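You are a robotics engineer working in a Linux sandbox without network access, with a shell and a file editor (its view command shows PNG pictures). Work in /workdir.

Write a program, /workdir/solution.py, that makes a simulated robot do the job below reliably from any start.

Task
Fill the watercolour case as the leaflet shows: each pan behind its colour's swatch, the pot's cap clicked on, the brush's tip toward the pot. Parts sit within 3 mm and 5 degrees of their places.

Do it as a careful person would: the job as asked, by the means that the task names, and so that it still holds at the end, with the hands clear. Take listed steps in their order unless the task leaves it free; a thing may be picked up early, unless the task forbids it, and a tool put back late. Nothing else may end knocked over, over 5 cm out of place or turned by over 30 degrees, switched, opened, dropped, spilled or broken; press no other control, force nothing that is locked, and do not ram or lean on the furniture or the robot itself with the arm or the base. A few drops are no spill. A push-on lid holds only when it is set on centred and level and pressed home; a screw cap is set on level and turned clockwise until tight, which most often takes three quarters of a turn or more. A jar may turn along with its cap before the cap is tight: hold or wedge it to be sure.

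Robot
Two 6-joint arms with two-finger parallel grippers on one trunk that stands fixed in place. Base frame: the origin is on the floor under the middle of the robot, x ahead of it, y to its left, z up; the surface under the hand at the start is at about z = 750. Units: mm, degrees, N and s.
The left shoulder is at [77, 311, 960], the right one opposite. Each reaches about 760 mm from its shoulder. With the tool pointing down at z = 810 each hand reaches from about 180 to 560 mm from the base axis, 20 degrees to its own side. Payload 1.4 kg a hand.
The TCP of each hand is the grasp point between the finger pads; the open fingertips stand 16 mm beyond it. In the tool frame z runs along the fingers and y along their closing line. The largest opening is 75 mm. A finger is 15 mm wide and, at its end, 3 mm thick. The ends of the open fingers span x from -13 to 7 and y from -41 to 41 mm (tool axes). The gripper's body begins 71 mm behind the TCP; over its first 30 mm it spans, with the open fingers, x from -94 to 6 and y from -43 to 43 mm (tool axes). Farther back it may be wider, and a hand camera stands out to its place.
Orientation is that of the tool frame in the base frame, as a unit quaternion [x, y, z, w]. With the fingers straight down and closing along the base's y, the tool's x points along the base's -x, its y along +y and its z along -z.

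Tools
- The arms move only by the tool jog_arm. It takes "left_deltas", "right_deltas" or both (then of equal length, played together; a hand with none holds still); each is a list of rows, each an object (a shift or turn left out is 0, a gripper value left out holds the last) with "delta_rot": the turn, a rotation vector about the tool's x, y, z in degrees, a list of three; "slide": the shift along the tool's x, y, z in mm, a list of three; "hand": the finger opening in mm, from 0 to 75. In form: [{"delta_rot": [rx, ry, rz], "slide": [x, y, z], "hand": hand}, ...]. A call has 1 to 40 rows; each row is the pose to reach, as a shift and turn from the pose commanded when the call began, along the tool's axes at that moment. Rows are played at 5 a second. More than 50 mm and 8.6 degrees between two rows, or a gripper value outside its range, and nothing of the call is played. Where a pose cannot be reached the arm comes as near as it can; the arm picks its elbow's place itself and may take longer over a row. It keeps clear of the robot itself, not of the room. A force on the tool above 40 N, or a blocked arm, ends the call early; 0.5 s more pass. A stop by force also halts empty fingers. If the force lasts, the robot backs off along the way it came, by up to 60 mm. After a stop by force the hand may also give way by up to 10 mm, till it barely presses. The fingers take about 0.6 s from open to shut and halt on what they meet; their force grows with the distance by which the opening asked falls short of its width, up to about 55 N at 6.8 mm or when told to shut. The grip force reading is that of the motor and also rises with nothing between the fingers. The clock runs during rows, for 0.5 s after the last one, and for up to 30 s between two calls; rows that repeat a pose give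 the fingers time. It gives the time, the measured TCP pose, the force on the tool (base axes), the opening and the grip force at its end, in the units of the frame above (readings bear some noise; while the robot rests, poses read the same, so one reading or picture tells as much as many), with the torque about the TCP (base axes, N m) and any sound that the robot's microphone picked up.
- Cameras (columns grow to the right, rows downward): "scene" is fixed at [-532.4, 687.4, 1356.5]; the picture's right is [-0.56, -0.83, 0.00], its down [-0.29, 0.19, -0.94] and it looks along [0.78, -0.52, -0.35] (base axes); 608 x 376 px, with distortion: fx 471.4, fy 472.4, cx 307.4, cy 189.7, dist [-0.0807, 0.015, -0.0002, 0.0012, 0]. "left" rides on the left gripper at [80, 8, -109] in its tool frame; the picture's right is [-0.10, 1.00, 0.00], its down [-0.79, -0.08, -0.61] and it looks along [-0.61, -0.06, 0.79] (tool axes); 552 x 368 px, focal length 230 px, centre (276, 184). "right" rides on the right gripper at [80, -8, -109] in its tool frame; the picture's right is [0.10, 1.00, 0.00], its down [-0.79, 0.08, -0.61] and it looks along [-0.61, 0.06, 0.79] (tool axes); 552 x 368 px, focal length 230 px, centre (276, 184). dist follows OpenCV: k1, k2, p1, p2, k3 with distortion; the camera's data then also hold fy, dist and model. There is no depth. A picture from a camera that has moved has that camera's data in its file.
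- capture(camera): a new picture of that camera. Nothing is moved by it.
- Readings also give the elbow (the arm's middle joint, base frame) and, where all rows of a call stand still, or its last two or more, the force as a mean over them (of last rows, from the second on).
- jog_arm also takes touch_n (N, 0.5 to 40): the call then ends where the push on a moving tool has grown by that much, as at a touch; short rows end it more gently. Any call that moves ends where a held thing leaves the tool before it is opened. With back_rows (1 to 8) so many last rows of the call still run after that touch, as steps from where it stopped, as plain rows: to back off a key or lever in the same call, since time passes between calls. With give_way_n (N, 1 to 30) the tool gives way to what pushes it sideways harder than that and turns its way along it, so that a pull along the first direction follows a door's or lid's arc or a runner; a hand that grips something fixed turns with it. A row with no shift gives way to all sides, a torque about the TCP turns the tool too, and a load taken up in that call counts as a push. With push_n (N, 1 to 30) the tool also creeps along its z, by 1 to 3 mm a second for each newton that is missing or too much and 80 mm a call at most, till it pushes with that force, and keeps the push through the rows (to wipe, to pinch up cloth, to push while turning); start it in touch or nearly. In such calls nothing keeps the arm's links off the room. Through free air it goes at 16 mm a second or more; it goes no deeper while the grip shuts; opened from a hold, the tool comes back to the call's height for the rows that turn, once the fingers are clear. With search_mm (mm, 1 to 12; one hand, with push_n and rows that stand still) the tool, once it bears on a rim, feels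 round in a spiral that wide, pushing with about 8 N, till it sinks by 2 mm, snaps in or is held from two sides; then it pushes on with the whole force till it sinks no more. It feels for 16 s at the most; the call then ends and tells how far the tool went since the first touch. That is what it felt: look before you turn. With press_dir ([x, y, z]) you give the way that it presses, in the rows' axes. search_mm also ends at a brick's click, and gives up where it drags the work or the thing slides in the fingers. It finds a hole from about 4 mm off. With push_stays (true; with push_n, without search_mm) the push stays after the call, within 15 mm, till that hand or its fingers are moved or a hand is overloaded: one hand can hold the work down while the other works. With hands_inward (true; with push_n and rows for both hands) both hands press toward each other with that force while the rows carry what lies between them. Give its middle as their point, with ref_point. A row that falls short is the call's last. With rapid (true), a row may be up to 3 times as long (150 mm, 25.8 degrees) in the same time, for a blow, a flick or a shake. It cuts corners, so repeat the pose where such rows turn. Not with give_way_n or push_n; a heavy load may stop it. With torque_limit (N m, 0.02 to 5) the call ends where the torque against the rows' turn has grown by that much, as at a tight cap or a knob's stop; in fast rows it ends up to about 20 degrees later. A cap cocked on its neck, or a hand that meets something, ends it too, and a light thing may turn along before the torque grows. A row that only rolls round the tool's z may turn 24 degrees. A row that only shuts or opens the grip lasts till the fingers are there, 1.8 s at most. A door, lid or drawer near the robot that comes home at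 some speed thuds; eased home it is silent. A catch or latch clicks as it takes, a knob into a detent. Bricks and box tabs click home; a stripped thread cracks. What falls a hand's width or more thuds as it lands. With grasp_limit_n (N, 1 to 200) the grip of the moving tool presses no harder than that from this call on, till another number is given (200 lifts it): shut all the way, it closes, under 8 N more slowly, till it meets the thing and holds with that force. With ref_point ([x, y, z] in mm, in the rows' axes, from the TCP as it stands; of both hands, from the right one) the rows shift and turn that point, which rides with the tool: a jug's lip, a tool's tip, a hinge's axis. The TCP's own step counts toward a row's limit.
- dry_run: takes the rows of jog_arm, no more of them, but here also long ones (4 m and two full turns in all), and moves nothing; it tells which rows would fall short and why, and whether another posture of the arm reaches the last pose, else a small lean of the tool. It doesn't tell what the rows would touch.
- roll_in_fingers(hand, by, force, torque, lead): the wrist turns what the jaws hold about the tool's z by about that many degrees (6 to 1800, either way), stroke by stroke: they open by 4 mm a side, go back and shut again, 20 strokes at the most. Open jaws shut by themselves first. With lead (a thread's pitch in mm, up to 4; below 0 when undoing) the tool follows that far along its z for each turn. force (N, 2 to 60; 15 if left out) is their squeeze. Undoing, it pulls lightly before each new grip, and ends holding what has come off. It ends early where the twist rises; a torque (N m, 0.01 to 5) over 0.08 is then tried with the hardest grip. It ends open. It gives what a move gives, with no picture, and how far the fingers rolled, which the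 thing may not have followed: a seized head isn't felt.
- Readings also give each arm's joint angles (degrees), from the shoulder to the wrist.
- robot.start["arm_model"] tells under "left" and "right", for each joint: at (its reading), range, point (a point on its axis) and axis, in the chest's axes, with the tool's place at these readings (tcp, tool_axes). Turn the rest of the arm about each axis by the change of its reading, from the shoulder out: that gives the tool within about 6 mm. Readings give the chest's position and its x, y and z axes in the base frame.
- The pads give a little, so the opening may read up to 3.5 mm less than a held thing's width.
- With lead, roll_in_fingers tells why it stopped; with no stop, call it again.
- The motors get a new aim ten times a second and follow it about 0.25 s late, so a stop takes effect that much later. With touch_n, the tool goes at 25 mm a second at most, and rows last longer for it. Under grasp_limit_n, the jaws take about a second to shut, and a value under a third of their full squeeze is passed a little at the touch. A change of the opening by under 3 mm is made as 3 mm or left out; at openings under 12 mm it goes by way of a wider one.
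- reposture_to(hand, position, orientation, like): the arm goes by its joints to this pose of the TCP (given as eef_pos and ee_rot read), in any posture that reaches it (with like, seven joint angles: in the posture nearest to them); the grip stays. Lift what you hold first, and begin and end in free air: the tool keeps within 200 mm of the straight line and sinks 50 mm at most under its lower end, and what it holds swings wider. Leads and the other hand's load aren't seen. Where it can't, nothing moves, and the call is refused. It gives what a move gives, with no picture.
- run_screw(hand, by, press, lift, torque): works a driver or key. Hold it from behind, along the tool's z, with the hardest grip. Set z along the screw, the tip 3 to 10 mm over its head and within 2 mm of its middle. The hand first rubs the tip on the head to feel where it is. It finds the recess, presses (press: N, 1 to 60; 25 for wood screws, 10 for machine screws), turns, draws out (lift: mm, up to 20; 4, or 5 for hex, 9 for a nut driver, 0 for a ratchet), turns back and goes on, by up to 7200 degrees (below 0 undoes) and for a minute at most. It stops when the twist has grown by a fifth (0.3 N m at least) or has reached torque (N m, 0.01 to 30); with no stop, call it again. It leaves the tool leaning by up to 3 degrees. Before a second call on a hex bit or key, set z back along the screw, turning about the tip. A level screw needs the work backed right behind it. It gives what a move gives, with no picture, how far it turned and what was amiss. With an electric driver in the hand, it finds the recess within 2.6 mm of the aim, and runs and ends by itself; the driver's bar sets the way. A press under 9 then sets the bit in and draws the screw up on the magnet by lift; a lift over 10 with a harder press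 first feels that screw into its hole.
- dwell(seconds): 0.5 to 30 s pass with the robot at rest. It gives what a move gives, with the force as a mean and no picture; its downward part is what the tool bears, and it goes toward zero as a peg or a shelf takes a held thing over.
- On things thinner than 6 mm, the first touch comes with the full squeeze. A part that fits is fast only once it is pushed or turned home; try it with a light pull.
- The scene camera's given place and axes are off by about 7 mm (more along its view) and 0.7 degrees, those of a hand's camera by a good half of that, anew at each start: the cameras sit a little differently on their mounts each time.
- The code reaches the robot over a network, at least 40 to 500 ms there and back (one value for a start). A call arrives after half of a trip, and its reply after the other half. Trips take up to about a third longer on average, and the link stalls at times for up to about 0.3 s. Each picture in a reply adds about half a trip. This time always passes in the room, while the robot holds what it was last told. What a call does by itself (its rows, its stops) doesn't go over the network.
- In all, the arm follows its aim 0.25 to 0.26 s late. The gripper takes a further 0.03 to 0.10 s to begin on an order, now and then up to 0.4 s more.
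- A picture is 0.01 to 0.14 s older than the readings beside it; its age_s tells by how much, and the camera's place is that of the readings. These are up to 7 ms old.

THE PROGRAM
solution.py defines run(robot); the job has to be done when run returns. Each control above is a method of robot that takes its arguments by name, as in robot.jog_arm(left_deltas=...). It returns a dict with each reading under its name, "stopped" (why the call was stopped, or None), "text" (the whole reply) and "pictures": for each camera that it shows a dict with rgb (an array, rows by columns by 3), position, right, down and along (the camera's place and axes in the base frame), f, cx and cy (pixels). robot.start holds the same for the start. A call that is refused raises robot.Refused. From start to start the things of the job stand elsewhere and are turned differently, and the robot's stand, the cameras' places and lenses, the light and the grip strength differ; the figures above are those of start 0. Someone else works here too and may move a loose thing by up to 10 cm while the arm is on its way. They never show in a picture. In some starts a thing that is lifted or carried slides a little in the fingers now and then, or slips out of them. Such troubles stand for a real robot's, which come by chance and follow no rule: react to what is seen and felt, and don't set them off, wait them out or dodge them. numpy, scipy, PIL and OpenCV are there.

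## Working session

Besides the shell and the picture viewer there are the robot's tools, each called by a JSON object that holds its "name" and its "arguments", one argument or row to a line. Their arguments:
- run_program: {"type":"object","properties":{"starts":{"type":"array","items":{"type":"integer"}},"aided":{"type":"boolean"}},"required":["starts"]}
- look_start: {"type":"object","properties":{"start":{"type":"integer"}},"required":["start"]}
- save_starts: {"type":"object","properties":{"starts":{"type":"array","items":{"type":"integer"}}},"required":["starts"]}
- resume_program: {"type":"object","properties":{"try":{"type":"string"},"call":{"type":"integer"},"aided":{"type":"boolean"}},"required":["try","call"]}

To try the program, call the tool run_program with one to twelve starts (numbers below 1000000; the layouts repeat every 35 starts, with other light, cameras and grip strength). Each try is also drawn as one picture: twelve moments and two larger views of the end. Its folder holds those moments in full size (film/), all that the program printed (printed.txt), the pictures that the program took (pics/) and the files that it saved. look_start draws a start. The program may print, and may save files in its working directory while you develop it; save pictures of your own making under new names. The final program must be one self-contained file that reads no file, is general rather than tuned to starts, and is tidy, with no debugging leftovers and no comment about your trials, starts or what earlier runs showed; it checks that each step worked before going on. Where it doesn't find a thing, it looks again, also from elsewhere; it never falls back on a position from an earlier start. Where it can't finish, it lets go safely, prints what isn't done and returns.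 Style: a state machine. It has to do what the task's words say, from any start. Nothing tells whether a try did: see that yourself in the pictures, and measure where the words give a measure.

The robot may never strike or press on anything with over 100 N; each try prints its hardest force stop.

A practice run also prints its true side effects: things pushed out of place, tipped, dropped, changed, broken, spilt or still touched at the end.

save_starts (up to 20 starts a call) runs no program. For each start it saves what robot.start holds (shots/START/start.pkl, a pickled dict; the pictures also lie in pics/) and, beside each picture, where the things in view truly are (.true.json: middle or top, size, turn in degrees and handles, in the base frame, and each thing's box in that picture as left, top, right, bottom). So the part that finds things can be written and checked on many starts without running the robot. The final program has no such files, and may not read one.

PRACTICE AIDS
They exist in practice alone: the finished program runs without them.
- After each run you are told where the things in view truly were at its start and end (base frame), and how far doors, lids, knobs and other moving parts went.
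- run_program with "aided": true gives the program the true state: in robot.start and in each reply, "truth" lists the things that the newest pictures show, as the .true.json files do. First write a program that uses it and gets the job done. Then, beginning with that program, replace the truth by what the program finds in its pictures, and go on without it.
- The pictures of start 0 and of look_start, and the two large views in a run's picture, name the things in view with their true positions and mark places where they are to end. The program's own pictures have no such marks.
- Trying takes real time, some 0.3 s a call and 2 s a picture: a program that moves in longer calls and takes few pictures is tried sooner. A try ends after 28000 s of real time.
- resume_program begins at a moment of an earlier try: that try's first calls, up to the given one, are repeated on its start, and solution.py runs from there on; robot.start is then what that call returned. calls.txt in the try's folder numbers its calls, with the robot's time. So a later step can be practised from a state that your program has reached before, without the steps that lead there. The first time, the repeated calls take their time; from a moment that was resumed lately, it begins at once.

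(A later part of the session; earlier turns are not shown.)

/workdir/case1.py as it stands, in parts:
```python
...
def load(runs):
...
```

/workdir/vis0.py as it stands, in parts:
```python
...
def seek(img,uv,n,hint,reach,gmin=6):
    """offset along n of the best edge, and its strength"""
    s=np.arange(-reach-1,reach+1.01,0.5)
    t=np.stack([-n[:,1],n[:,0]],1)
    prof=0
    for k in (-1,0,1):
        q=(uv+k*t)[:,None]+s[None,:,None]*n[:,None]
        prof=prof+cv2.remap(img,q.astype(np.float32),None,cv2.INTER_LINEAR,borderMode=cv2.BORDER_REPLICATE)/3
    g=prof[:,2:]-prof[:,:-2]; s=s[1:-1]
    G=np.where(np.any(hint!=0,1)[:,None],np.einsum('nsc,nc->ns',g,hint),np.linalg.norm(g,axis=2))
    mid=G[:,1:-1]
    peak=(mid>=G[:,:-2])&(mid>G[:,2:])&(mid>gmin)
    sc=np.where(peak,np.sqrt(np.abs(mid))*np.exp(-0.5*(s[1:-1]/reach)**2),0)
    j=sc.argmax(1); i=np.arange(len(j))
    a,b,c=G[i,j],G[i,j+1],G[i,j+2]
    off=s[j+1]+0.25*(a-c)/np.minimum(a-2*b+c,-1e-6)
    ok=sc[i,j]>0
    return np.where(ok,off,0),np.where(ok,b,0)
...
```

```bash
cd /workdir && python - <<'E'
import pickle,json,glob,numpy as np,cv2
from kin import *
np.set_printoptions(precision=2,suppress=True,linewidth=200)
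for r in ('006_start0','006_start4'):
  d=pickle.load(open(f'runs/{r}/exp.pkl','rb'))
  for s in d['shots'][0:9]+d['shots'][26:31]+d['shots'][53:59]:
    h=s['cam']; p=s['pic']; R=Rot.from_quat(s['last'][h+'_ee_rot']).as_matrix(); print(h,s['tag'],R.T@(np.array(p['position'])-s['last'][h+'_eef_pos']),1000*R.T@p['along'],s['last'][h+'_eef_pos'])
for i in range(40):
    for c in('scene','left','right'):
        for t in json.load(open(f'shots/{i}/pics/000_{c}.true.json'))['things']:
            if t['name'] in('purple sea sketch','watercolour case'): print(i,t['name'],t['centre'],t.get('size'),t.get('yaw'))
E
```

```text
left fing [  79.49    6.44 -108.83] [-608.73  -58.93  791.16] [379.9, 99.0, 899.6]
left fing [  79.41    6.44 -108.71] [-608.73  -58.93  791.16] [380.2, 99.5, 899.8]
left fing [  79.39    6.54 -108.81] [-608.84  -59.23  791.08] [380.1, 99.3, 899.8]
left fing [  79.51    6.54 -108.73] [-608.75  -59.53  791.06] [380.1, 99.2, 899.9]
left fing [  79.5     6.52 -108.73] [-608.84  -59.48  790.99] [380.2, 99.4, 899.9]
left cal [  78.26    7.88 -108.29] [-608.24  -59.84  791.5 ] [455.0, 56.8, 881.2]
left cal [  79.03    7.63 -108.03] [-609.42  -60.8   790.51] [397.7, 42.4, 867.7]
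left cal [  78.99    6.6  -108.59] [-608.99  -58.58  790.96] [417.5, 79.9, 886.7]
left cal [  80.13    6.08 -108.82] [-609.14  -58.38  790.91] [434.6, 36.5, 851.0]
left step [  80.26    6.41 -108.75] [-609.04  -59.2   790.97] [531.3, 28.8, 831.7]
left step [  80.32    6.49 -108.25] [-610.43  -60.79  789.73] [532.3, 29.2, 830.7]
left step [  80.1     6.19 -108.59] [-610.32  -59.39  789.9 ] [533.2, 29.4, 831.0]
left step [  79.78    6.25 -108.52] [-608.78  -59.78  791.04] [531.1, 30.3, 828.3]
left step [  80.28    6.12 -108.57] [-609.41  -57.47  790.76] [530.1, 29.8, 827.9]
right fing [  80.28   -8.56 -108.98] [-609.88   58.97  790.4 ] [379.0, -199.4, 902.6]
right fing [  80.16   -8.74 -108.94] [-609.06   60.8   790.85] [378.6, -199.6, 902.4]
right cal [  80.7    -8.28 -109.18] [-609.39   59.86  790.69] [500.1, -59.0, 846.0]
right cal [  80.93   -8.73 -108.95] [-610.1    60.33  790.04] [419.3, -75.2, 854.7]
right cal [  80.96   -8.22 -109.11] [-609.37   58.93  790.69] [419.2, -73.6, 850.2]
right cal [  80.8    -8.31 -109.1 ] [-609.03   58.22  791.09] [412.3, -200.6, 877.3]
left fing [  79.31    9.14 -108.63] [-610.02  -59.86  790.16] [377.7, 195.8, 900.5]
left fing [  79.45    9.07 -108.66] [-610.54  -60.82  789.67] [378.0, 196.2, 900.7]
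left fing [  79.54    8.87 -108.79] [-609.42  -59.45  790.68] [378.6, 196.7, 900.9]
left fing [  79.64    9.07 -108.81] [-609.45  -59.95  790.48] [378.6, 196.4, 901.0]
left fing [  79.68    8.89 -108.71] [-609.8   -59.    790.33] [378.7, 196.5, 901.1]
left cal [  78.97    8.01 -108.31] [-609.65  -59.08  790.51] [478.5, 52.3, 857.2]
left cal [  80.85    8.86 -108.96] [-610.06  -59.26  790.23] [475.3, 119.0, 890.2]
left cal [  79.3     8.95 -108.75] [-609.07  -60.27  790.8 ] [492.3, 98.1, 869.8]
left cal [  79.3     8.21 -107.93] [-610.36  -59.68  789.93] [492.5, 20.5, 862.0]
left step [  79.96    9.14 -108.47] [-608.97  -60.17  790.88] [531.6, 129.5, 830.1]
left step [  79.65    8.84 -108.4 ] [-608.91  -59.07  790.97] [532.4, 129.8, 830.2]
left step [  80.3     9.55 -108.1 ] [-610.3   -60.27  789.87] [534.1, 129.3, 831.2]
left step [  79.76    9.   -108.4 ] [-608.52  -60.06  791.29] [532.4, 129.5, 829.5]
left step [  79.82    8.83 -108.39] [-610.09  -57.97  790.24] [530.5, 129.6, 829.5]
right fing [  79.67   -7.26 -108.78] [-609.52   58.48  790.61] [378.1, -99.7, 901.6]
right fing [  79.53   -7.43 -108.92] [-609.1    59.12  790.95] [378.6, -100.2, 901.5]
right cal [  79.72   -8.11 -108.86] [-608.05   58.77  791.71] [447.8, -1.4, 838.7]
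right cal [  79.85   -7.01 -108.61] [-609.89   59.57  790.24] [412.1, 50.9, 836.9]
right cal [  80.13   -7.03 -108.68] [-610.62   58.51  789.81] [435.4, -0.3, 835.5]
right cal [  79.35   -7.51 -108.61] [-608.6    57.96  791.35] [392.6, 24.4, 852.5]
2 watercolour case [520.0, -150.0, 775.0] [280.0, 184.0, 30.0] -90.0
2 watercolour case [520.0, -150.0, 775.0] [280.0, 184.0, 30.0] -90.0
2 watercolour case [520.0, -150.0, 775.0] [280.0, 184.0, 30.0] -90.0
4 purple sea sketch [306.0, -375.0, 619.0] [125.0, 3.0, 90.0] -90.0
4 purple sea sketch [306.0, -375.0, 619.0] [125.0, 3.0, 90.0] -90.0
4 purple sea sketch [306.0, -375.0, 619.0] [125.0, 3.0, 90.0] -90.0
9 watercolour case [520.0, 0.0, 775.0] [280.0, 184.0, 30.0] -90.0
9 watercolour case [520.0, 0.0, 775.0] [280.0, 184.0, 30.0] -90.0
9 watercolour case [520.0, 0.0, 775.0] [280.0, 184.0, 30.0] -90.0
10 purple sea sketch [306.0, -425.0, 619.0] [125.0, 3.0, 90.0] -90.0
10 purple sea sketch [306.0, -425.0, 619.0] [125.0, 3.0, 90.0] -90.0
10 purple sea sketch [306.0, -425.0, 619.0] [125.0, 3.0, 90.0] -90.0
11 watercolour case [520.0, -50.0, 775.0] [280.0, 184.0, 30.0] -90.0
11 watercolour case [520.0, -50.0, 775.0] [280.0, 184.0, 30.0] -90.0
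11 watercolour case [520.0, -50.0, 775.0] [280.0, 184.0, 30.0] -90.0
14 watercolour case [520.0, -100.0, 775.0] [280.0, 184.0, 30.0] -90.0
14 watercolour case [520.0, -100.0, 775.0] [280.0, 184.0, 30.0] -90.0
14 watercolour case [520.0, -100.0, 775.0] [280.0, 184.0, 30.0] -90.0
15 watercolour case [520.0, -100.0, 775.0] [280.0, 184.0, 30.0] -90.0
15 watercolour case [520.0, -100.0, 775.0] [280.0, 184.0, 30.0] -90.0
15 watercolour case [520.0, -100.0, 775.0] [280.0, 184.0, 30.0] -90.0
17 watercolour case [570.0, 0.0, 775.0] [280.0, 184.0, 30.0] -90.0
17 watercolour case [570.0, 0.0, 775.0] [280.0, 184.0, 30.0] -90.0
17 watercolour case [570.0, 0.0, 775.0] [280.0, 184.0, 30.0] -90.0
18 watercolour case [520.0, -150.0, 775.0] [280.0, 184.0, 30.0] -90.0
18 watercolour case [520.0, -150.0, 775.0] [280.0, 184.0, 30.0] -90.0
18 watercolour case [520.0, -150.0, 775.0] [280.0, 184.0, 30.0] -90.0
33 watercolour case [520.0, -150.0, 775.0] [280.0, 184.0, 30.0] -90.0
33 watercolour case [520.0, -150.0, 775.0] [280.0, 184.0, 30.0] -90.0
33 watercolour case [520.0, -150.0, 775.0] [280.0, 184.0, 30.0] -90.0
35 watercolour case [520.0, -50.0, 775.0] [280.0, 184.0, 30.0] -90.0
35 watercolour case [520.0, -50.0, 775.0] [280.0, 184.0, 30.0] -90.0
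35 watercolour case [520.0, -50.0, 775.0] [280.0, 184.0, 30.0] -90.0
39 watercolour case [520.0, 50.0, 775.0] [280.0, 184.0, 30.0] -90.0
39 watercolour case [520.0, 50.0, 775.0] [280.0, 184.0, 30.0] -90.0
39 watercolour case [520.0, 50.0, 775.0] [280.0, 184.0, 30.0] -90.0
```

```bash
mkdir -p /workdir/src && cd /workdir/src && cat > a_geometry.py <<'E'
"""Fills the watercolour case: twelve pans, the water pot, its cap and the brush.

The hand cameras do all the measuring. Each arm is calibrated against the case
as it works, and every part is steered into its place by sight.

Units are mm and degrees; poses are 4 x 4 matrices. The case's frame lies in the
middle of its floor, x away from the robot, y to the left.
"""
import enum
import itertools
from collections import namedtuple

import cv2
import numpy as np
from scipy.optimize import linear_sum_assignment
from scipy.spatial import ConvexHull
from scipy.spatial.transform import Rotation

RAD = np.pi / 180
X, Y, Z = np.eye(3)


# ---------------------------------------------------------------- geometry

def unit(v):
    v = np.asarray(v, float)
    return v / (np.linalg.norm(v, axis=-1, keepdims=True) + 1e-12)


def rotation(vector):
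    return cv2.Rodrigues(np.asarray(vector, float) * RAD)[0]


def pose(position=(0, 0, 0), axes=np.eye(3)):
    T = np.eye(4)
    T[:3, :3], T[:3, 3] = axes, position
    return T


def turn(vector):
    return pose(axes=rotation(vector))


def inverse(T):
    return pose(-T[:3, 3] @ T[:3, :3], T[:3, :3].T)


def apply(T, points):
    return np.asarray(points, float) @ T[:3, :3].T + T[:3, 3]


def twist(x):
    """The pose of a shift x[:3] and a rotation vector x[3:]."""
    return pose(x[:3], rotation(x[3:]))


def untwist(T):
    return np.r_[T[:3, 3], Rotation.from_matrix(T[:3, :3]).as_rotvec() / RAD]


def gap(A, B):
    """The shift and turn from A to B, along the world's axes."""
    return untwist(pose(B[:3, 3] - A[:3, 3], B[:3, :3] @ A[:3, :3].T))


def distance(A, B):
    return np.linalg.norm(A[:3, 3] - B[:3, 3])


def raised(T, height):
    return pose(Z * height) @ T


def heading(T):
    return np.arctan2(T[1, 0], T[0, 0]) / RAD


def tilt(T):
    return np.arccos(np.clip(T[2, 2], -1, 1)) / RAD


def levelled(T, height=None):
    x, y, z = T[:3, 3]
    return pose((x, y, z if height is None else height), rotation(Z * heading(T)))


def leaning(pitch):
    """Tool axes with the camera toward -x and the fingers pitched toward +x."""
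    return turn(Y * (180 - pitch))


class Solid:
    """A convex body, which hides things and is kept clear of."""

    def __init__(self, corners, spacing=6):
        self.corners = np.asarray(corners, float)
        hull = ConvexHull(self.corners)
        planes = np.unique(hull.equations.round(5), axis=0)
        self.normals, self.offsets = planes[:, :3], planes[:, 3]
        links = {pair for face in hull.simplices for pair in itertools.combinations(sorted(face), 2)}
        ends = [self.corners[list(pair)] for pair in links]
        self.skin = np.vstack([np.linspace(a, b, 2 + int(np.linalg.norm(b - a) / spacing)) for a, b in ends])

    def clearance(self, points):
        return (points @ self.normals.T + self.offsets).max(axis=1)

    def hides(self, eye, points, margin):
        rays = points - eye
        rate = rays @ self.normals.T + 1e-9
        crossing = (margin - self.normals @ eye - self.offsets) / rate
        enter = np.where(rate < 0, crossing, 0).max(axis=1)
        leave = np.where(rate > 0, crossing, 1).min(axis=1)
        return (enter < leave) & (enter < 1 - (2 + 2 * margin) / np.linalg.norm(rays, axis=1))


def box(xs, ys, zs, spacing=6):
    return Solid(list(itertools.product(xs, ys, zs)), spacing)


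def drum(radius, height, x=0, y=0):
    angles = np.arange(0, 360, 30) * RAD
    return Solid([(x + radius * np.cos(a), y + radius * np.sin(a), z) for a in angles for z in (0, height)], 15)
E
cat > b_vision.py <<'E'


# ---------------------------------------------------------------- edges in pictures

BRIGHTER, DARKER, ANY = (1, 1, 1), (-1, -1, -1), (0, 0, 0)
Fit = namedtuple("Fit", "pose quality support spread")


def edge(points, along, outward, change, weight=1.0, sure=True):
    """Rows of edge samples. `change` is how the colour goes on crossing outward;
    `sure` samples always show, and so they tell how good a fit is."""
    rows = np.empty((len(points), 14))
    rows[:, 0:3], rows[:, 3:6], rows[:, 6:9] = points, along, outward
    rows[:, 9:12], rows[:, 12], rows[:, 13] = unit(change), weight, sure
    return rows


def line(a, b, count, outward, *look, **options):
    a, b = np.asarray(a, float), np.asarray(b, float)
    shares = (np.arange(count)[:, None] + 0.5) / count
    return edge(a + shares * (b - a), unit(b - a), outward, *look, **options)


def rectangle(centre, half_x, half_y, spacing, *look, **options):
    sides = []
    for out, along, depth, half in ((X, Y, half_x, half_y - 1.5), (Y, X, half_y, half_x - 1.5)):
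        for sign in (1, -1):
            middle = np.asarray(centre) + sign * depth * out
            count = max(2, round(2 * half / spacing))
            sides.append(line(middle - half * along, middle + half * along, count, sign * out, *look, **options))
    return np.vstack(sides)


def circle(centre, radius, *look, facing=None, outward=None, count=40, **options):
    """A level circle, or the half of it that faces a direction."""
    angles = np.arange(count) * 2 * np.pi / count
    radial = np.c_[np.cos(angles), np.sin(angles), np.zeros(count)]
    if facing is not None:
        radial = radial[radial @ unit(facing * (X + Y)) > 0.15]
    return edge(np.asarray(centre) + radius * radial, np.cross(Z, radial),
                radial if outward is None else outward, *look, **options)


def flanks(eye, lower, upper, count, *look, **options):
    """The two outlines of a round body along z, between two (radius, z) rings."""
    (r0, z0), (r1, z1) = lower, upper
    away = max(np.hypot(*eye[:2]), r0 + r1)
    swing = np.arccos(np.clip((r0 + (r1 - r0) * (eye[2] - z0) / (z1 - z0)) / away, -0.9, 0.9))
    angles = np.arctan2(eye[1], eye[0]) + np.array([swing, -swing])
    radial = np.c_[np.cos(angles), np.sin(angles), np.zeros(2)]
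    return np.vstack([line(r0 * d + z0 * Z, r1 * d + z1 * Z, count, d, *look, **options) for d in radial])


def moved(T, edges):
    R = T[:3, :3].T
    return np.c_[apply(T, edges[:, :3]), edges[:, 3:6] @ R, edges[:, 6:9] @ R, edges[:, 9:]]


class View:
    """A hand camera's picture, with the poses of the camera and the tool."""

    def __init__(self, picture, tool, mount, opening):
        self.rgb = picture["rgb"]
        self.image = cv2.GaussianBlur(self.rgb.astype(np.float32), (0, 0), 0.6)
        self.focal = picture["f"]
        self.centre = np.array([picture["cx"], picture["cy"]]) - 0.5
        self.tool, self.mount, self.opening = tool, mount, opening

    @property
    def camera(self):
        return self.tool @ self.mount

    def hand(self):
        return [(self.tool @ T, solid) for T, solid in hand_solids(self.opening)]

    def pixels(self, local):
        return self.focal * local[..., :2] / np.maximum(local[..., 2:], 5) + self.centre

    def project(self, points):
        return self.pixels(apply(inverse(self.camera), points))

    def rays(self, pixels):
        return unit(np.c_[(pixels - self.centre) / self.focal, np.ones(len(pixels))]) @ self.camera[:3, :3].T

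    def on_plane(self, pixels, height):
        rays, eye = self.rays(pixels), self.camera[:3, 3]
        return eye + rays * (height - eye[2]) / np.minimum(rays[:, 2:], -0.05)

    def shows(self, points, screens, margin=0.8):
        """Which points lie in the picture and behind none of the screens."""
        seen = (np.abs(self.project(points) - self.centre) < self.centre - 4).all(axis=1)
        for T, solid in screens:
            back = inverse(T)
            seen[seen] = ~solid.hides(apply(back, self.camera[:3, 3]), apply(back, points[seen]), margin)
        return seen

    def sample(self, pixels):
        return cv2.remap(self.image, pixels.astype(np.float32), None, cv2.INTER_LINEAR,
                         borderMode=cv2.BORDER_REPLICATE)

    def match(self, edges, reach):
        """For each edge sample: its normal in the picture, the best edge along it, and its strength."""
        spots = self.project(edges[:, :3])
        along = unit(self.project(edges[:, :3] + 0.1 * edges[:, 3:6]) - spots)
        normals = along[:, ::-1] * (-1, 1)
        outward = self.project(edges[:, :3] + 0.1 * edges[:, 6:9]) - spots
        normals *= np.where((outward * normals).sum(axis=1) < 0, -1, 1)[:, None]
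        steps = np.arange(-reach - 1, reach + 1.01, 0.5)
        track = spots[:, None] + steps[:, None] * normals[:, None]
        profile = sum(self.sample(track + k * along[:, None]) for k in (-1, 0, 1)) / 3
        rise, change = profile[:, 2:] - profile[:, :-2], edges[:, 9:12]
        rise = np.where(change.any(axis=1)[:, None], np.einsum("nsc,nc->ns", rise, change),
                        np.linalg.norm(rise, axis=2))
        before, here, after, steps = rise[:, :-2], rise[:, 1:-1], rise[:, 2:], steps[2:-2]
        peaks = (here >= before) & (here > after) & (here > 6)
        scores = peaks * np.sqrt(np.abs(here)) * np.exp(-0.5 * (steps / reach) ** 2)
        best = np.arange(len(edges)), scores.argmax(axis=1)
        a, b, c = before[best], here[best], after[best]
        offsets = steps[best[1]] + np.clip(0.25 * (a - c) / np.minimum(a - 2 * b + c, -1e-6), -1, 1)
        return normals, spots + offsets[:, None] * normals, b * peaks[best]


def fit(views, edges_from, guess, slack, reaches=(6, 3, 2, 1.5), pivot=None, screens=View.hand, prior=None):
    """The pose near `guess` at which a model's edges lie on those in the pictures.

    `slack` holds the standard deviations about `prior` (the guess, if none is given) along and
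    about the axes of `pivot` (the prior, if none is given)."""
    prior = guess if prior is None else prior
    pivot = prior if pivot is None else pivot
    stiffness = np.diag(1 / np.square(np.asarray(slack, float)))
    T, models = guess, []
    for view in views:
        edges = edges_from(apply(inverse(T), view.camera[:3, 3]))
        seen = view.shows(apply(T, edges[:, :3]), screens(view))
        if seen.sum() > 5:
            models.append((view, edges[seen], edges[:, 13].sum()))
    if not models:
        return Fit(guess, 0.0, 0.0, np.asarray(slack, float))
    for reach in reaches:
        matches = [view.match(moved(T, edges), reach) for view, edges, _ in models]
        scale = max(0.35, reach / 5)
        for _ in range(3):
            offset = untwist(inverse(pivot) @ T @ inverse(prior) @ pivot)
            normal, pull, agreeing = stiffness.copy(), stiffness @ offset, 0
            for (view, edges, _), (normals, targets, strength) in zip(models, matches):
                points, to_camera = apply(inverse(pivot) @ T, edges[:, :3]), inverse(view.camera) @ pivot
                local = apply(to_camera, points)
                errors = ((view.pixels(local) - targets) * normals).sum(axis=1)
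                depth = np.maximum(local[:, 2:], 5)
                slope = np.c_[normals, -(normals * local[:, :2]).sum(axis=1) / depth[:, 0]] * view.focal / depth
                slope = slope @ to_camera[:3, :3]
                slope = np.c_[slope, np.cross(points, slope) * RAD]
                weights = edges[:, 12] ** 2 * np.minimum(strength / 20, 1) / (scale ** 2 + errors ** 2)
                normal += slope.T @ (slope * weights[:, None])
                pull += slope.T @ (errors * weights)
                agreeing += edges[(strength > 0) & (np.abs(errors) < 0.9), 13].sum()
            T = pivot @ twist(-np.linalg.solve(normal, pull)) @ inverse(pivot) @ T
    in_sight = sum(edges[:, 13].sum() for _, edges, _ in models)
    return Fit(T, agreeing / max(in_sight, 1), agreeing / max(count for _, _, count in models),
               np.sqrt(np.diag(np.linalg.inv(normal))))
E
cat > c_models.py <<'E'


# ---------------------------------------------------------------- the hand

FINGERTIP = np.array([1.3, 0, 15.5])      # middle of the fingers' ends, in the tool's frame
FINGER_BACK = ((2.75, 15.5), (5.16, 1.5), (7.86, -12.5), (12.2, -22.5), (20.5, -42.5))   # (thickness, z)
FINGER_FLARE = ((-3.4, 15.7), (-23.4, -3.1), (-43.4, -27.0), (-58.4, -43.6))             # (x, z)
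FINGER_FRONT = 6.1


def finger_face(z):
    return 0.05 * (15.5 - z) - 0.29


def finger_solids(side):
    sections = [[(FINGER_FRONT, finger_face(z), z), (FINGER_FRONT, back, z),
                 (flare, finger_face(z), z), (flare, finger_face(z) + 3, z)]
                for z, back, flare in ((15.5, 2.75, -3.4), (-12.5, 7.9, -31.3), (-44, 21, -58.4), (-56, 21, -58.4))]
    return [Solid(np.array(a + b) * (1, side, 1), spacing)
            for a, b, spacing in zip(sections, sections[1:], (4, 8, 12))]


FINGERS = {side: finger_solids(side) for side in (1, -1)}
PALM = box((-94, 6), (-44, 44), (-101, -56), 12)
CAMERA_BODY = box((55, 105), (-30, 30), (-135, -95), 12)


def hand_solids(opening):
    fingers = [(pose(Y * side * opening / 2), solid) for side in (1, -1) for solid in FINGERS[side]]
    return fingers + [(np.eye(4), PALM)]


def hand_points(opening):
    return np.vstack([apply(T, solid.skin) for T, solid in hand_solids(opening)] + [CAMERA_BODY.skin])


def finger_edges(opening):
    edges = []
    for side in (1, -1):
        back = [(FINGER_FRONT, side * (opening / 2 + t), z) for t, z in FINGER_BACK]
        flare = [(x, side * (opening / 2 + finger_face(z)), z) for x, z in FINGER_FLARE]
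        edges += [line(a, b, 6, side * Y, BRIGHTER) for a, b in zip(back, back[1:])]
        edges += [line(a, b, 6, -side * Y, BRIGHTER) for a, b in zip(flare, flare[1:])]
        end = np.array(back[0]) - side * Y * 1.4
        edges.append(line(end - 0.4 * Y, end + 0.4 * Y, 3, Z, BRIGHTER))
    return np.vstack(edges)


def camera_mount(side):
    along = unit((-0.6095, -0.0598 * side, 0.7905))
    down = unit(np.cross(along, (-0.0977 * side, 0.9952, 0)))
    return pose((80, 8 * side, -108.8), np.transpose([np.cross(down, along), down, along]))


# ---------------------------------------------------------------- the case

MAT, TABLE = -8.6, -18.6                  # heights in the case's frame
PAINTS = {                                # in the leaflet's order: back row, then front row, from the left
    "yellow": (238, 226, 70), "beige": (214, 188, 138), "orange": (240, 142, 62), "red": (220, 55, 52),
    "pink": (238, 130, 190), "purple": (122, 58, 165), "blue": (75, 100, 205), "teal": (70, 188, 188),
    "green": (98, 166, 72), "brown": (128, 84, 66), "grey": (135, 146, 160), "black": (55, 55, 58)}
SWATCHES = {name: np.array([-7.7 if i < 6 else -77.6, 113.08 - 32.06 * (i % 6), 0]) for i, name in enumerate(PAINTS)}
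SWATCH_HUES = {"yellow": (56, 9, 0.35), "red": (0, 10, 0.5), "pink": (328, 16, 0.2), "purple": (278, 20, 0.3),
               "blue": (228, 16, 0.3), "teal": (178, 22, 0.25), "green": (103, 25, 0.25)}   # hue, spread, saturation
POCKET_FROM_SWATCH = X * 31.65
RING = np.array([25.7, -101.2, 0])
BRUSH_SEAT = np.array([70, -8.5, 17.4])
WHITE, WOOD = np.array([225, 225, 220]), np.array([185, 135, 85])
CASE_X, CASE_Y, FRAME_WIDTH, FRAME_TOP = 91.95, 140.1, 5.7, 5.55
SWATCH_EDGES = np.vstack([rectangle(SWATCHES[name], 5.22, 12.9, 3.5, WHITE - paint) for name, paint in PAINTS.items()])
CASE_FLOOR = box((-CASE_X, CASE_X), (-CASE_Y, CASE_Y), (MAT, 0), 100)
CASE_FRAME = (
    [box((s * CASE_X, s * (CASE_X - FRAME_WIDTH)), (-CASE_Y, CASE_Y), (0, FRAME_TOP), 100) for s in (1, -1)]
    + [box((-CASE_X, CASE_X), (s * CASE_Y, s * (CASE_Y - FRAME_WIDTH)), (0, FRAME_TOP), 100) for s in (1, -1)])
CASE_FITTINGS = (
    [box((x - 24, x + 24), (-65, 131), (0, 5), 100) for x in (24, -46)]
    + [drum(24.1, 10, *RING[:2]), drum(27, 8, -44, -102)]
    + [box((58, 82), (y - 3, y + 3), (0, 22)) for y in (49, -41)]
    + [box((62, 78), (y - 2, y + 2), (0, 21)) for y in (89, -106)])


def case_edges(eye):
    edges = [SWATCH_EDGES, circle(RING + 10 * Z, 24.1, DARKER, weight=0.6, sure=False)]
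    for out, depth, half in ((X, CASE_X, CASE_Y), (-X, CASE_X, CASE_Y), (Y, CASE_Y, CASE_X), (-Y, CASE_Y, CASE_X)):
        inner, along = depth - FRAME_WIDTH, np.cross(Z, out) * (half - 8)
        shade = (-1, -0.8, -0.5)
        strips = [(depth, FRAME_TOP, -Z, shade) if eye @ out > depth else (depth, FRAME_TOP, out, (-1, 0, 1))]
        if eye @ out < inner:
            strips += [(inner, 0, -out, BRIGHTER), (inner, FRAME_TOP, -Z, shade)]
        else:
            strips += [(inner, FRAME_TOP, -out, WHITE - WOOD)]
        for reach, height, outward, change in strips:
            middle = reach * out + height * Z
            edges.append(line(middle - along, middle + along, 30, outward, change, 0.4))
    return np.vstack(edges)


def swatch_spots(view):
    """Names and pixels of the patches that have a swatch's hue."""
    hue, saturation, value = cv2.split(cv2.cvtColor(view.image / 255, cv2.COLOR_RGB2HSV))
    spots = []
    for name, (middle, spread, least) in SWATCH_HUES.items():
        mask = (np.abs((hue - middle + 180) % 360 - 180) < spread) & (saturation > least) & (value > 0.2)
        _, _, stats, centres = cv2.connectedComponentsWithStats(mask.astype(np.uint8))
        steep = view.rays(centres[1:])[:, 2] < -0.35 if len(centres) > 1 else []
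        patches = sorted((k + 1 for k in np.flatnonzero(steep)), key=lambda k: -stats[k, 4])
        spots += [(name, centres[k]) for k in patches[:5] if stats[k, 4] >= 10]
    return spots


def guess_case(view):
    """A rough pose of the case from the pattern of its swatches, or None."""
    spots = swatch_spots(view)
    if len(spots) < 4:
        return None
    names, pixels = np.array([s[0] for s in spots]), np.array([s[1] for s in spots])
    model = np.array([SWATCHES[name] for name in names])
    rays = view.rays(pixels)
    seen, printed = (rays[:, :2] / -rays[:, 2:]) @ (1, 1j), model[:, :2] @ (1, 1j)
    best, most = None, 2.8
    for a, b in itertools.combinations(range(len(spots)), 2):
        scale = (printed[a] - printed[b]) / (seen[a] - seen[b] + 1e-9)
        if 40 < abs(scale) < 450:
            misses = np.abs(printed[a] + scale * (seen - seen[a]) - printed)
            score = sum(max(0, 1 - misses[names == name].min() / 25) for name in set(names))
            if score > most:
                best, most = (scale, printed[a] - scale * seen[a], misses), score
    if best is None:
        return None
    scale, foot, misses = best
    used = [k for k in range(len(spots)) if misses[k] < 25 and misses[k] == misses[names == names[k]].min()]
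    eye = pose(view.camera[:3, 3])
    first = turn(-Z * np.angle(scale) / RAD) @ pose((-foot.real, -foot.imag, -abs(scale)))

    def errors(x):
        return np.r_[(view.project(apply(eye @ twist(x) @ first, model[used])) - pixels[used]).ravel(), x[3:5] / 3]

    return eye @ twist(least_squares(errors, np.zeros(6), loss="cauchy", f_scale=2, max_nfev=40).x) @ first


# ---------------------------------------------------------------- the parts

def grip_at(point, pitch, yaw=0):
    """The tool's pose in a part's frame, with the fingers' ends at `point`."""
    return pose(point) @ turn(Z * yaw) @ leaning(pitch) @ pose(-FINGERTIP)


def flat_regions(view):
    smooth = cv2.GaussianBlur(view.image, (0, 0), 0.7)
    slope = np.sqrt((cv2.Sobel(smooth, -1, 1, 0) ** 2 + cv2.Sobel(smooth, -1, 0, 1) ** 2).sum(axis=2)) / 8
    return [slope < limit for limit in (3, 6, 12)]


class Pan:
    """Origin in the middle of its bottom, x along its length."""
    width, height, face = 27, 18, 18
    lengths, widths = (29, 46), (17, 32)
    rim = 5
    symmetries = [np.eye(4), turn(Z * 180)]
    solid = box((-20, 20), (-13.5, 13.5), (0, 18))
    paint_edges = rectangle(Z * 17.8, 18.4, 12.0, 2, BRIGHTER)
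    rim_edges = rectangle(Z * 18, 20, 13.5, 2, DARKER, sure=False)
    regions = staticmethod(flat_regions)

    def edges(self, eye):
        return np.vstack([self.paint_edges, self.rim_edges])

    def seeds(self, outline):
        return [outline]

    def grips(self):
        return [(grip_at(Z * 11.8, pitch), pitch / 10) for pitch in (6, 12, 18, 24, 29, 34)]


class Pot:
    """Origin in the middle of its bottom."""
    width, height, face = 40, 43, 43
    lengths, widths = (25, 42), (22, 38)
    rim = 10
    symmetries = [turn(Z * yaw) for yaw in range(0, 360, 15)]
    solid = drum(20, 43)

    def regions(self, view):
        grey = view.image.mean(axis=2)
        closed = cv2.morphologyEx(grey, cv2.MORPH_CLOSE, np.ones((51, 51), np.uint8))
        return [grey < share * closed for share in (0.45, 0.65)]

    def edges(self, eye):
        return np.vstack([circle(Z * 43, 16.1, BRIGHTER, count=60),
                          circle(Z * 43, 18, DARKER, count=60, weight=0.6, sure=False),
                          circle(Z * 0, 20, BRIGHTER, facing=eye, weight=0.4, sure=False),
                          flanks(eye, (20, 3), (20, 32), 10, ANY, weight=0.7, sure=False)])

    def seeds(self, outline):
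        return [outline]

    def grips(self):
        return [(grip_at(Z * 24, pitch), pitch / 10) for pitch in (6, 12, 18, 24, 29, 34)]


class Cap:
    """Origin in the middle of its open underside."""
    width, height, face = 43, 14, 9
    lengths, widths = (40, 85), (36, 52)
    rim = 10
    symmetries = Pot.symmetries
    solid = drum(21.5, 14)
    off_blue = (1, 0.6, 0)

    def regions(self, view):
        red, _, blue = cv2.split(view.image)
        return [blue > share * red + 8 for share in (1.15, 1.5)]

    def edges(self, eye):
        return np.vstack([circle(Z * 14, 21.5, self.off_blue, facing=-eye, count=60),
                          circle(Z * 14, 21.5, ANY, facing=eye, count=60, weight=0.5, sure=False),
                          circle(Z * 0, 21.5, self.off_blue, facing=eye, count=60),
                          flanks(eye, (21.5, 1), (21.5, 13), 5, self.off_blue)])

    def seeds(self, outline):
        return [outline]

    def grips(self):
        return [(grip_at(Z * (2.5 + 4.8 * np.sin(pitch * RAD)), pitch), pitch / 10)
                for pitch in (6, 12, 18, 24, 29, 34)]


class Brush:
    """Origin in the middle of its axis, x toward its tip."""
    width, height, face = 10, 5, 0
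    lengths, widths = (110, 160), (7, 28)
    rim = 6
    symmetries = [turn(X * roll) for roll in range(-56, 57, 8)]
    solid = box((-93.5, 93.5), (-5, 5), (-5, 5))
    off_red = (-0.6, 1, -0.3)
    lying = turn(Y * 90)

    def regions(self, view):
        red, green, blue = cv2.split(view.image)
        return [(0.6 * red + 0.3 * blue - green > least) & (red > blue) for least in (0, 15)]

    def edges(self, eye):
        eye = apply(inverse(self.lying), eye)
        return moved(self.lying, np.vstack([
            flanks(eye, (3, -93), (5, -71.5), 6, self.off_red),
            flanks(eye, (5, -71.5), (5, 40), 22, self.off_red),
            flanks(eye, (6.3, 70), (5, 80), 3, BRIGHTER),
            flanks(eye, (5, 80), (0.5, 93), 4, BRIGHTER),
            circle(Z * -93.5, 3, self.off_red, facing=eye * np.sign(eye[2] + 93.5), outward=-Z, count=16),
            circle(Z * 41, 5, self.off_red, facing=eye, outward=Z, count=20),
            circle(Z * 63, 5, DARKER, facing=eye, outward=Z, count=20)]))

    def seeds(self, outline):
        return [outline @ turn(Z * yaw) @ pose(X * 26) for yaw in (0, 180)]

    def grips(self):
        return [(grip_at((x, 0, -4), pitch, yaw), pitch / 20 + abs(x) / 60 + yaw / 360)
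                for x in (-70, -33, -10, 12) for pitch in (4, 14, 24, 30) for yaw in (0, 180)]


PAN, POT, CAP, BRUSH = Pan(), Pot(), Cap(), Brush()


def outlines(view, shape, height):
    """Poses of the patches in a picture that are about as large as the shape's face at that height."""
    halo = np.array([(1, 0), (-1, 0), (0, 1), (0, -1)]) * (1.5 if shape is PAN else 0.3)
    found = []
    for mask in shape.regions(view):
        contours, family = cv2.findContours(mask.astype(np.uint8), cv2.RETR_CCOMP, cv2.CHAIN_APPROX_NONE)
        for k, contour in enumerate(contours):
            if family[0, k, 3] >= 0 or not 30 < len(contour) < 900:
                continue
            hull = cv2.convexHull(contour)
            pixels = (hull + halo).reshape(-1, 2)
            if cv2.contourArea(contour) < 0.6 * cv2.contourArea(hull) or view.rays(pixels)[:, 2].max() > -0.25:
                continue
            (x, y), (a, b), angle = cv2.minAreaRect(view.on_plane(pixels, height)[:, :2].astype(np.float32))
            T = pose((x, y, height - shape.face), rotation(Z * (angle if a > b else angle + 90)))
            if (shape.lengths[0] < max(a, b) < shape.lengths[1] and shape.widths[0] < min(a, b) < shape.widths[1]
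                    and all(distance(T, other) > 2.5 for other in found)):
                found.append(T)
    return found
E
sed -i 's/from scipy.optimize import linear_sum_assignment/from scipy.optimize import least_squares, linear_sum_assignment/' a_geometry.py
cat > /workdir/tmp/t1.py <<'E'
import sys,time,pickle,json
exec(''.join(open('/workdir/src/'+f).read() for f in('a_geometry.py','b_vision.py','c_models.py')))
np.set_printoptions(precision=2,suppress=True,linewidth=200)
g,V=pickle.load(open('/workdir/tmp/views.pkl','rb'))
tot=0
for i,v in enumerate(V):
    if v['tag']=='step' or i%3: continue
    m=camera_mount(1 if v['h']=='left' else -1)
    view=View(dict(rgb=v['rgb'],f=229.9,cx=276,cy=184),pose(v['p'],v['R'])@inverse(m),m,v['last'][v['h']+'_grip_width'])
    t=time.time(); G=guess_case(view)
    f=G is not None and fit([view],case_edges,G,[30,30,30,5,5,5],pivot=view.tool,screens=lambda v:v.hand()+[(G,s) for s in CASE_FITTINGS])
    s=f'{i} {v["h"]} case '+(f'{untwist(f.pose)} q{f.quality:.2f} {time.time()-t:.2f}s' if f else 'none'); t=time.time()
    for sh,lv in((PAN,MAT),(POT,MAT),(CAP,MAT),(BRUSH,MAT+18)):
        os_=outlines(view,sh,lv+sh.face); s+=f'\n   {type(sh).__name__} {len(os_)}:'
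        for o in os_:
            for seed in sh.seeds(o):
                r=fit([view],sh.edges,seed,[10,10,.3,.3,.3,10])
                if r.quality>0.5: s+=f' ({r.pose[0,3]:.1f},{r.pose[1,3]:.1f},{heading(r.pose):.0f} q{r.quality:.2f} s{r.support:.1f})'
    if i<45: print(s,f'{time.time()-t:.2f}s')
E
cd /workdir && OMP_NUM_THREADS=1 timeout 500 python tmp/t1.py | grep -v ' 0:$' | cut -c1-330
```

```text
0 left case [ 1.06 -1.03 -1.18 -0.09 -0.18  0.04] q0.93 0.06s
   Pan 16: (90.9,-291.4,74 q0.56 s0.4) (-80.2,261.7,1 q0.96 s1.0) (-97.9,200.1,131 q1.00 s1.0) (-80.1,329.1,171 q1.00 s1.0) (0.0,194.9,6 q1.00 s1.0) (0.3,262.3,177 q1.00 s1.0) (-12.5,319.9,44 q1.00 s1.0)
   Pot 2: (211.2,135.9,166 q0.57 s0.6)
   Cap 1: (90.2,-299.5,102 q1.00 s0.8)
   Brush 1: (101.7,311.1,90 q0.94 s0.6) (101.5,258.3,-91 q0.91 s0.8) 0.24s
3 left case [-0.08  0.05  0.08  0.05  0.08 -0.  ] q0.93 0.05s
   Pan 21: (-0.4,195.0,6 q1.00 s0.7) (-0.3,261.8,176 q1.00 s1.0) (-13.3,319.5,44 q1.00 s1.0) (-80.3,261.4,1 q1.00 s1.0) (-98.2,199.8,131 q1.00 s1.0) (75.2,-259.5,133 q0.52 s0.3) (-51.5,-9.9,180 q0.67 s0.7) (-50.6,53.1,0 q0.56 s0.5) (-84.3,304.5,168 q0.62 s0.4)
   Pot 6: (90.3,-216.0,69 q1.00 s1.0) (2.1,-68.7,63 q0.65 s0.7)
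   Brush 0: 0.25s
6 left case [ 0.02  0.12 -0.    0.06  0.04  0.01] q0.94 0.05s
   Pan 10:
   Pot 2:
   Brush 0: 0.13s
9 right case [ 0.01 -0.01 -0.02  0.    0.01  0.05] q0.98 0.05s
   Pan 4: (-3.5,166.5,-3 q0.76 s0.8) (-3.3,166.6,-7 q0.78 s0.8)
   Pot 4: (-85.1,176.7,172 q0.77 s0.8) (-85.6,235.6,88 q0.68 s0.7)
   Brush 0: 0.13s
12 right case [-0.29 -0.04  0.09 -0.03 -0.06  0.06] q0.99 0.04s
   Pan 5: (-0.7,-194.8,177 q0.88 s0.6) (68.1,47.8,48 q0.59 s0.6)
   Pot 4: (90.9,-216.4,27 q1.00 s1.0) (46.8,-245.3,27 q0.60 s0.6)
   Cap 1: (90.1,-301.1,136 q0.98 s0.8)
   Brush 0: 0.14s
15 left case [ 0.42 -0.02 -0.24  0.04 -0.02  0.06] q0.91 0.05s
   Pan 19: (-80.4,261.8,1 q1.00 s1.0) (-98.1,200.1,131 q1.00 s1.0) (-80.1,329.1,171 q1.00 s1.0) (0.5,-262.3,7 q0.97 s0.7) (0.0,195.3,6 q1.00 s1.0) (-0.0,262.1,176 q1.00 s1.0) (-12.7,320.1,44 q1.00 s1.0) (64.9,-261.8,32 q0.74 s0.7)
   Pot 4: (31.5,-216.0,28 q0.62 s0.6) (91.1,-215.8,154 q1.00 s1.0)
   Cap 1: (90.0,-299.5,147 q1.00 s1.0)
   Brush 1: (101.5,312.7,90 q0.60 s0.6) (101.5,258.3,-91 q0.93 s0.7) 0.23s
18 left case [ 0.16 -0.41 -0.42 -0.04  0.15 -0.18] q0.87 0.04s
   Pan 4: (-0.7,195.0,6 q1.00 s1.0) (-53.2,-39.0,-1 q0.61 s0.6)
   Pot 1: (-28.2,-184.6,24 q0.87 s0.9)
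   Cap 1: (89.9,-300.7,128 q0.98 s1.0)
   Brush 0: 0.08s
21 left case [-0.01 -0.03 -0.02 -0.05  0.06 -0.06] q0.91 0.04s
   Pan 16: (-0.5,194.6,5 q0.86 s0.8) (-80.1,328.7,171 q1.00 s1.0) (-80.5,261.6,1 q1.00 s1.0) (-98.4,199.7,131 q1.00 s1.0) (-0.1,261.9,176 q1.00 s1.0) (-12.7,320.0,44 q1.00 s1.0) (-88.0,304.3,170 q0.74 s0.7)
   Pot 2: (204.4,131.8,176 q0.72 s0.7)
   Brush 0: 0.14s
24 left case [ 0.51 -0.41 -0.56 -0.1   0.17 -0.07] q0.82 0.04s
   Pan 17: (0.1,195.1,5 q1.00 s1.0) (-80.2,261.9,1 q1.00 s1.0) (-98.2,200.2,131 q1.00 s1.0) (-80.0,328.9,170 q1.00 s1.0) (-0.4,261.8,176 q1.00 s1.0) (-12.7,319.7,44 q1.00 s1.0) (-54.6,54.6,180 q0.56 s0.6)
   Pot 1: (203.6,138.4,171 q0.68 s0.7)
   Brush 0: 0.14s
27 left case [ 0.47 -1.05 -0.77 -0.07  0.16 -0.26] q0.83 0.04s
   Pan 7: (0.1,195.2,6 q1.00 s1.0) (-0.4,261.9,176 q1.00 s1.0) (-98.3,200.7,131 q1.00 s1.0) (-13.5,319.6,44 q1.00 s1.0) (-80.4,262.1,1 q1.00 s0.8)
   Brush 1: (101.5,309.1,91 q0.74 s0.6) (101.4,257.6,-91 q0.92 s0.9) 0.09s
30 left case [ 0.18 -0.   -0.12 -0.04  0.01 -0.01] q0.97 0.04s
   Pan 15: (-0.2,194.7,7 q1.00 s1.0) (-80.0,328.9,172 q1.00 s1.0) (-98.0,199.7,131 q0.70 s0.7) (-12.9,319.8,44 q1.00 s1.0) (-89.3,302.1,170 q0.76 s0.8)
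   Pot 3: (194.6,122.1,75 q0.94 s0.2)
   Brush 0: 0.14s
33 left case [ 0.09  0.01 -0.15 -0.03  0.17 -0.04] q0.91 0.04s
   Pan 18: (-0.9,-195.1,177 q0.56 s0.6) (0.1,194.9,-174 q0.96 s1.0) (-98.5,199.0,131 q0.67 s0.7) (-4.8,-239.6,140 q0.55 s0.3) (-0.4,261.6,176 q0.96 s1.0) (-13.1,319.3,44 q1.00 s1.0) (-66.0,6.7,89 q0.54 s0.5) (-37.2,287.7,63 q0.87 s0.9) (-82.7,296.3,66 q0.76 s0.5)
   Pot 4: (16.3,-236.4,52 q0.62 s0.5) (-60.6,232.2,155 q0.62 s0.6)
   Cap 1: (89.6,-300.0,164 q1.00 s0.9)
   Brush 1: (101.5,318.5,90 q0.54 s0.5) (100.6,257.4,-90 q0.85 s0.8) 0.18s
```

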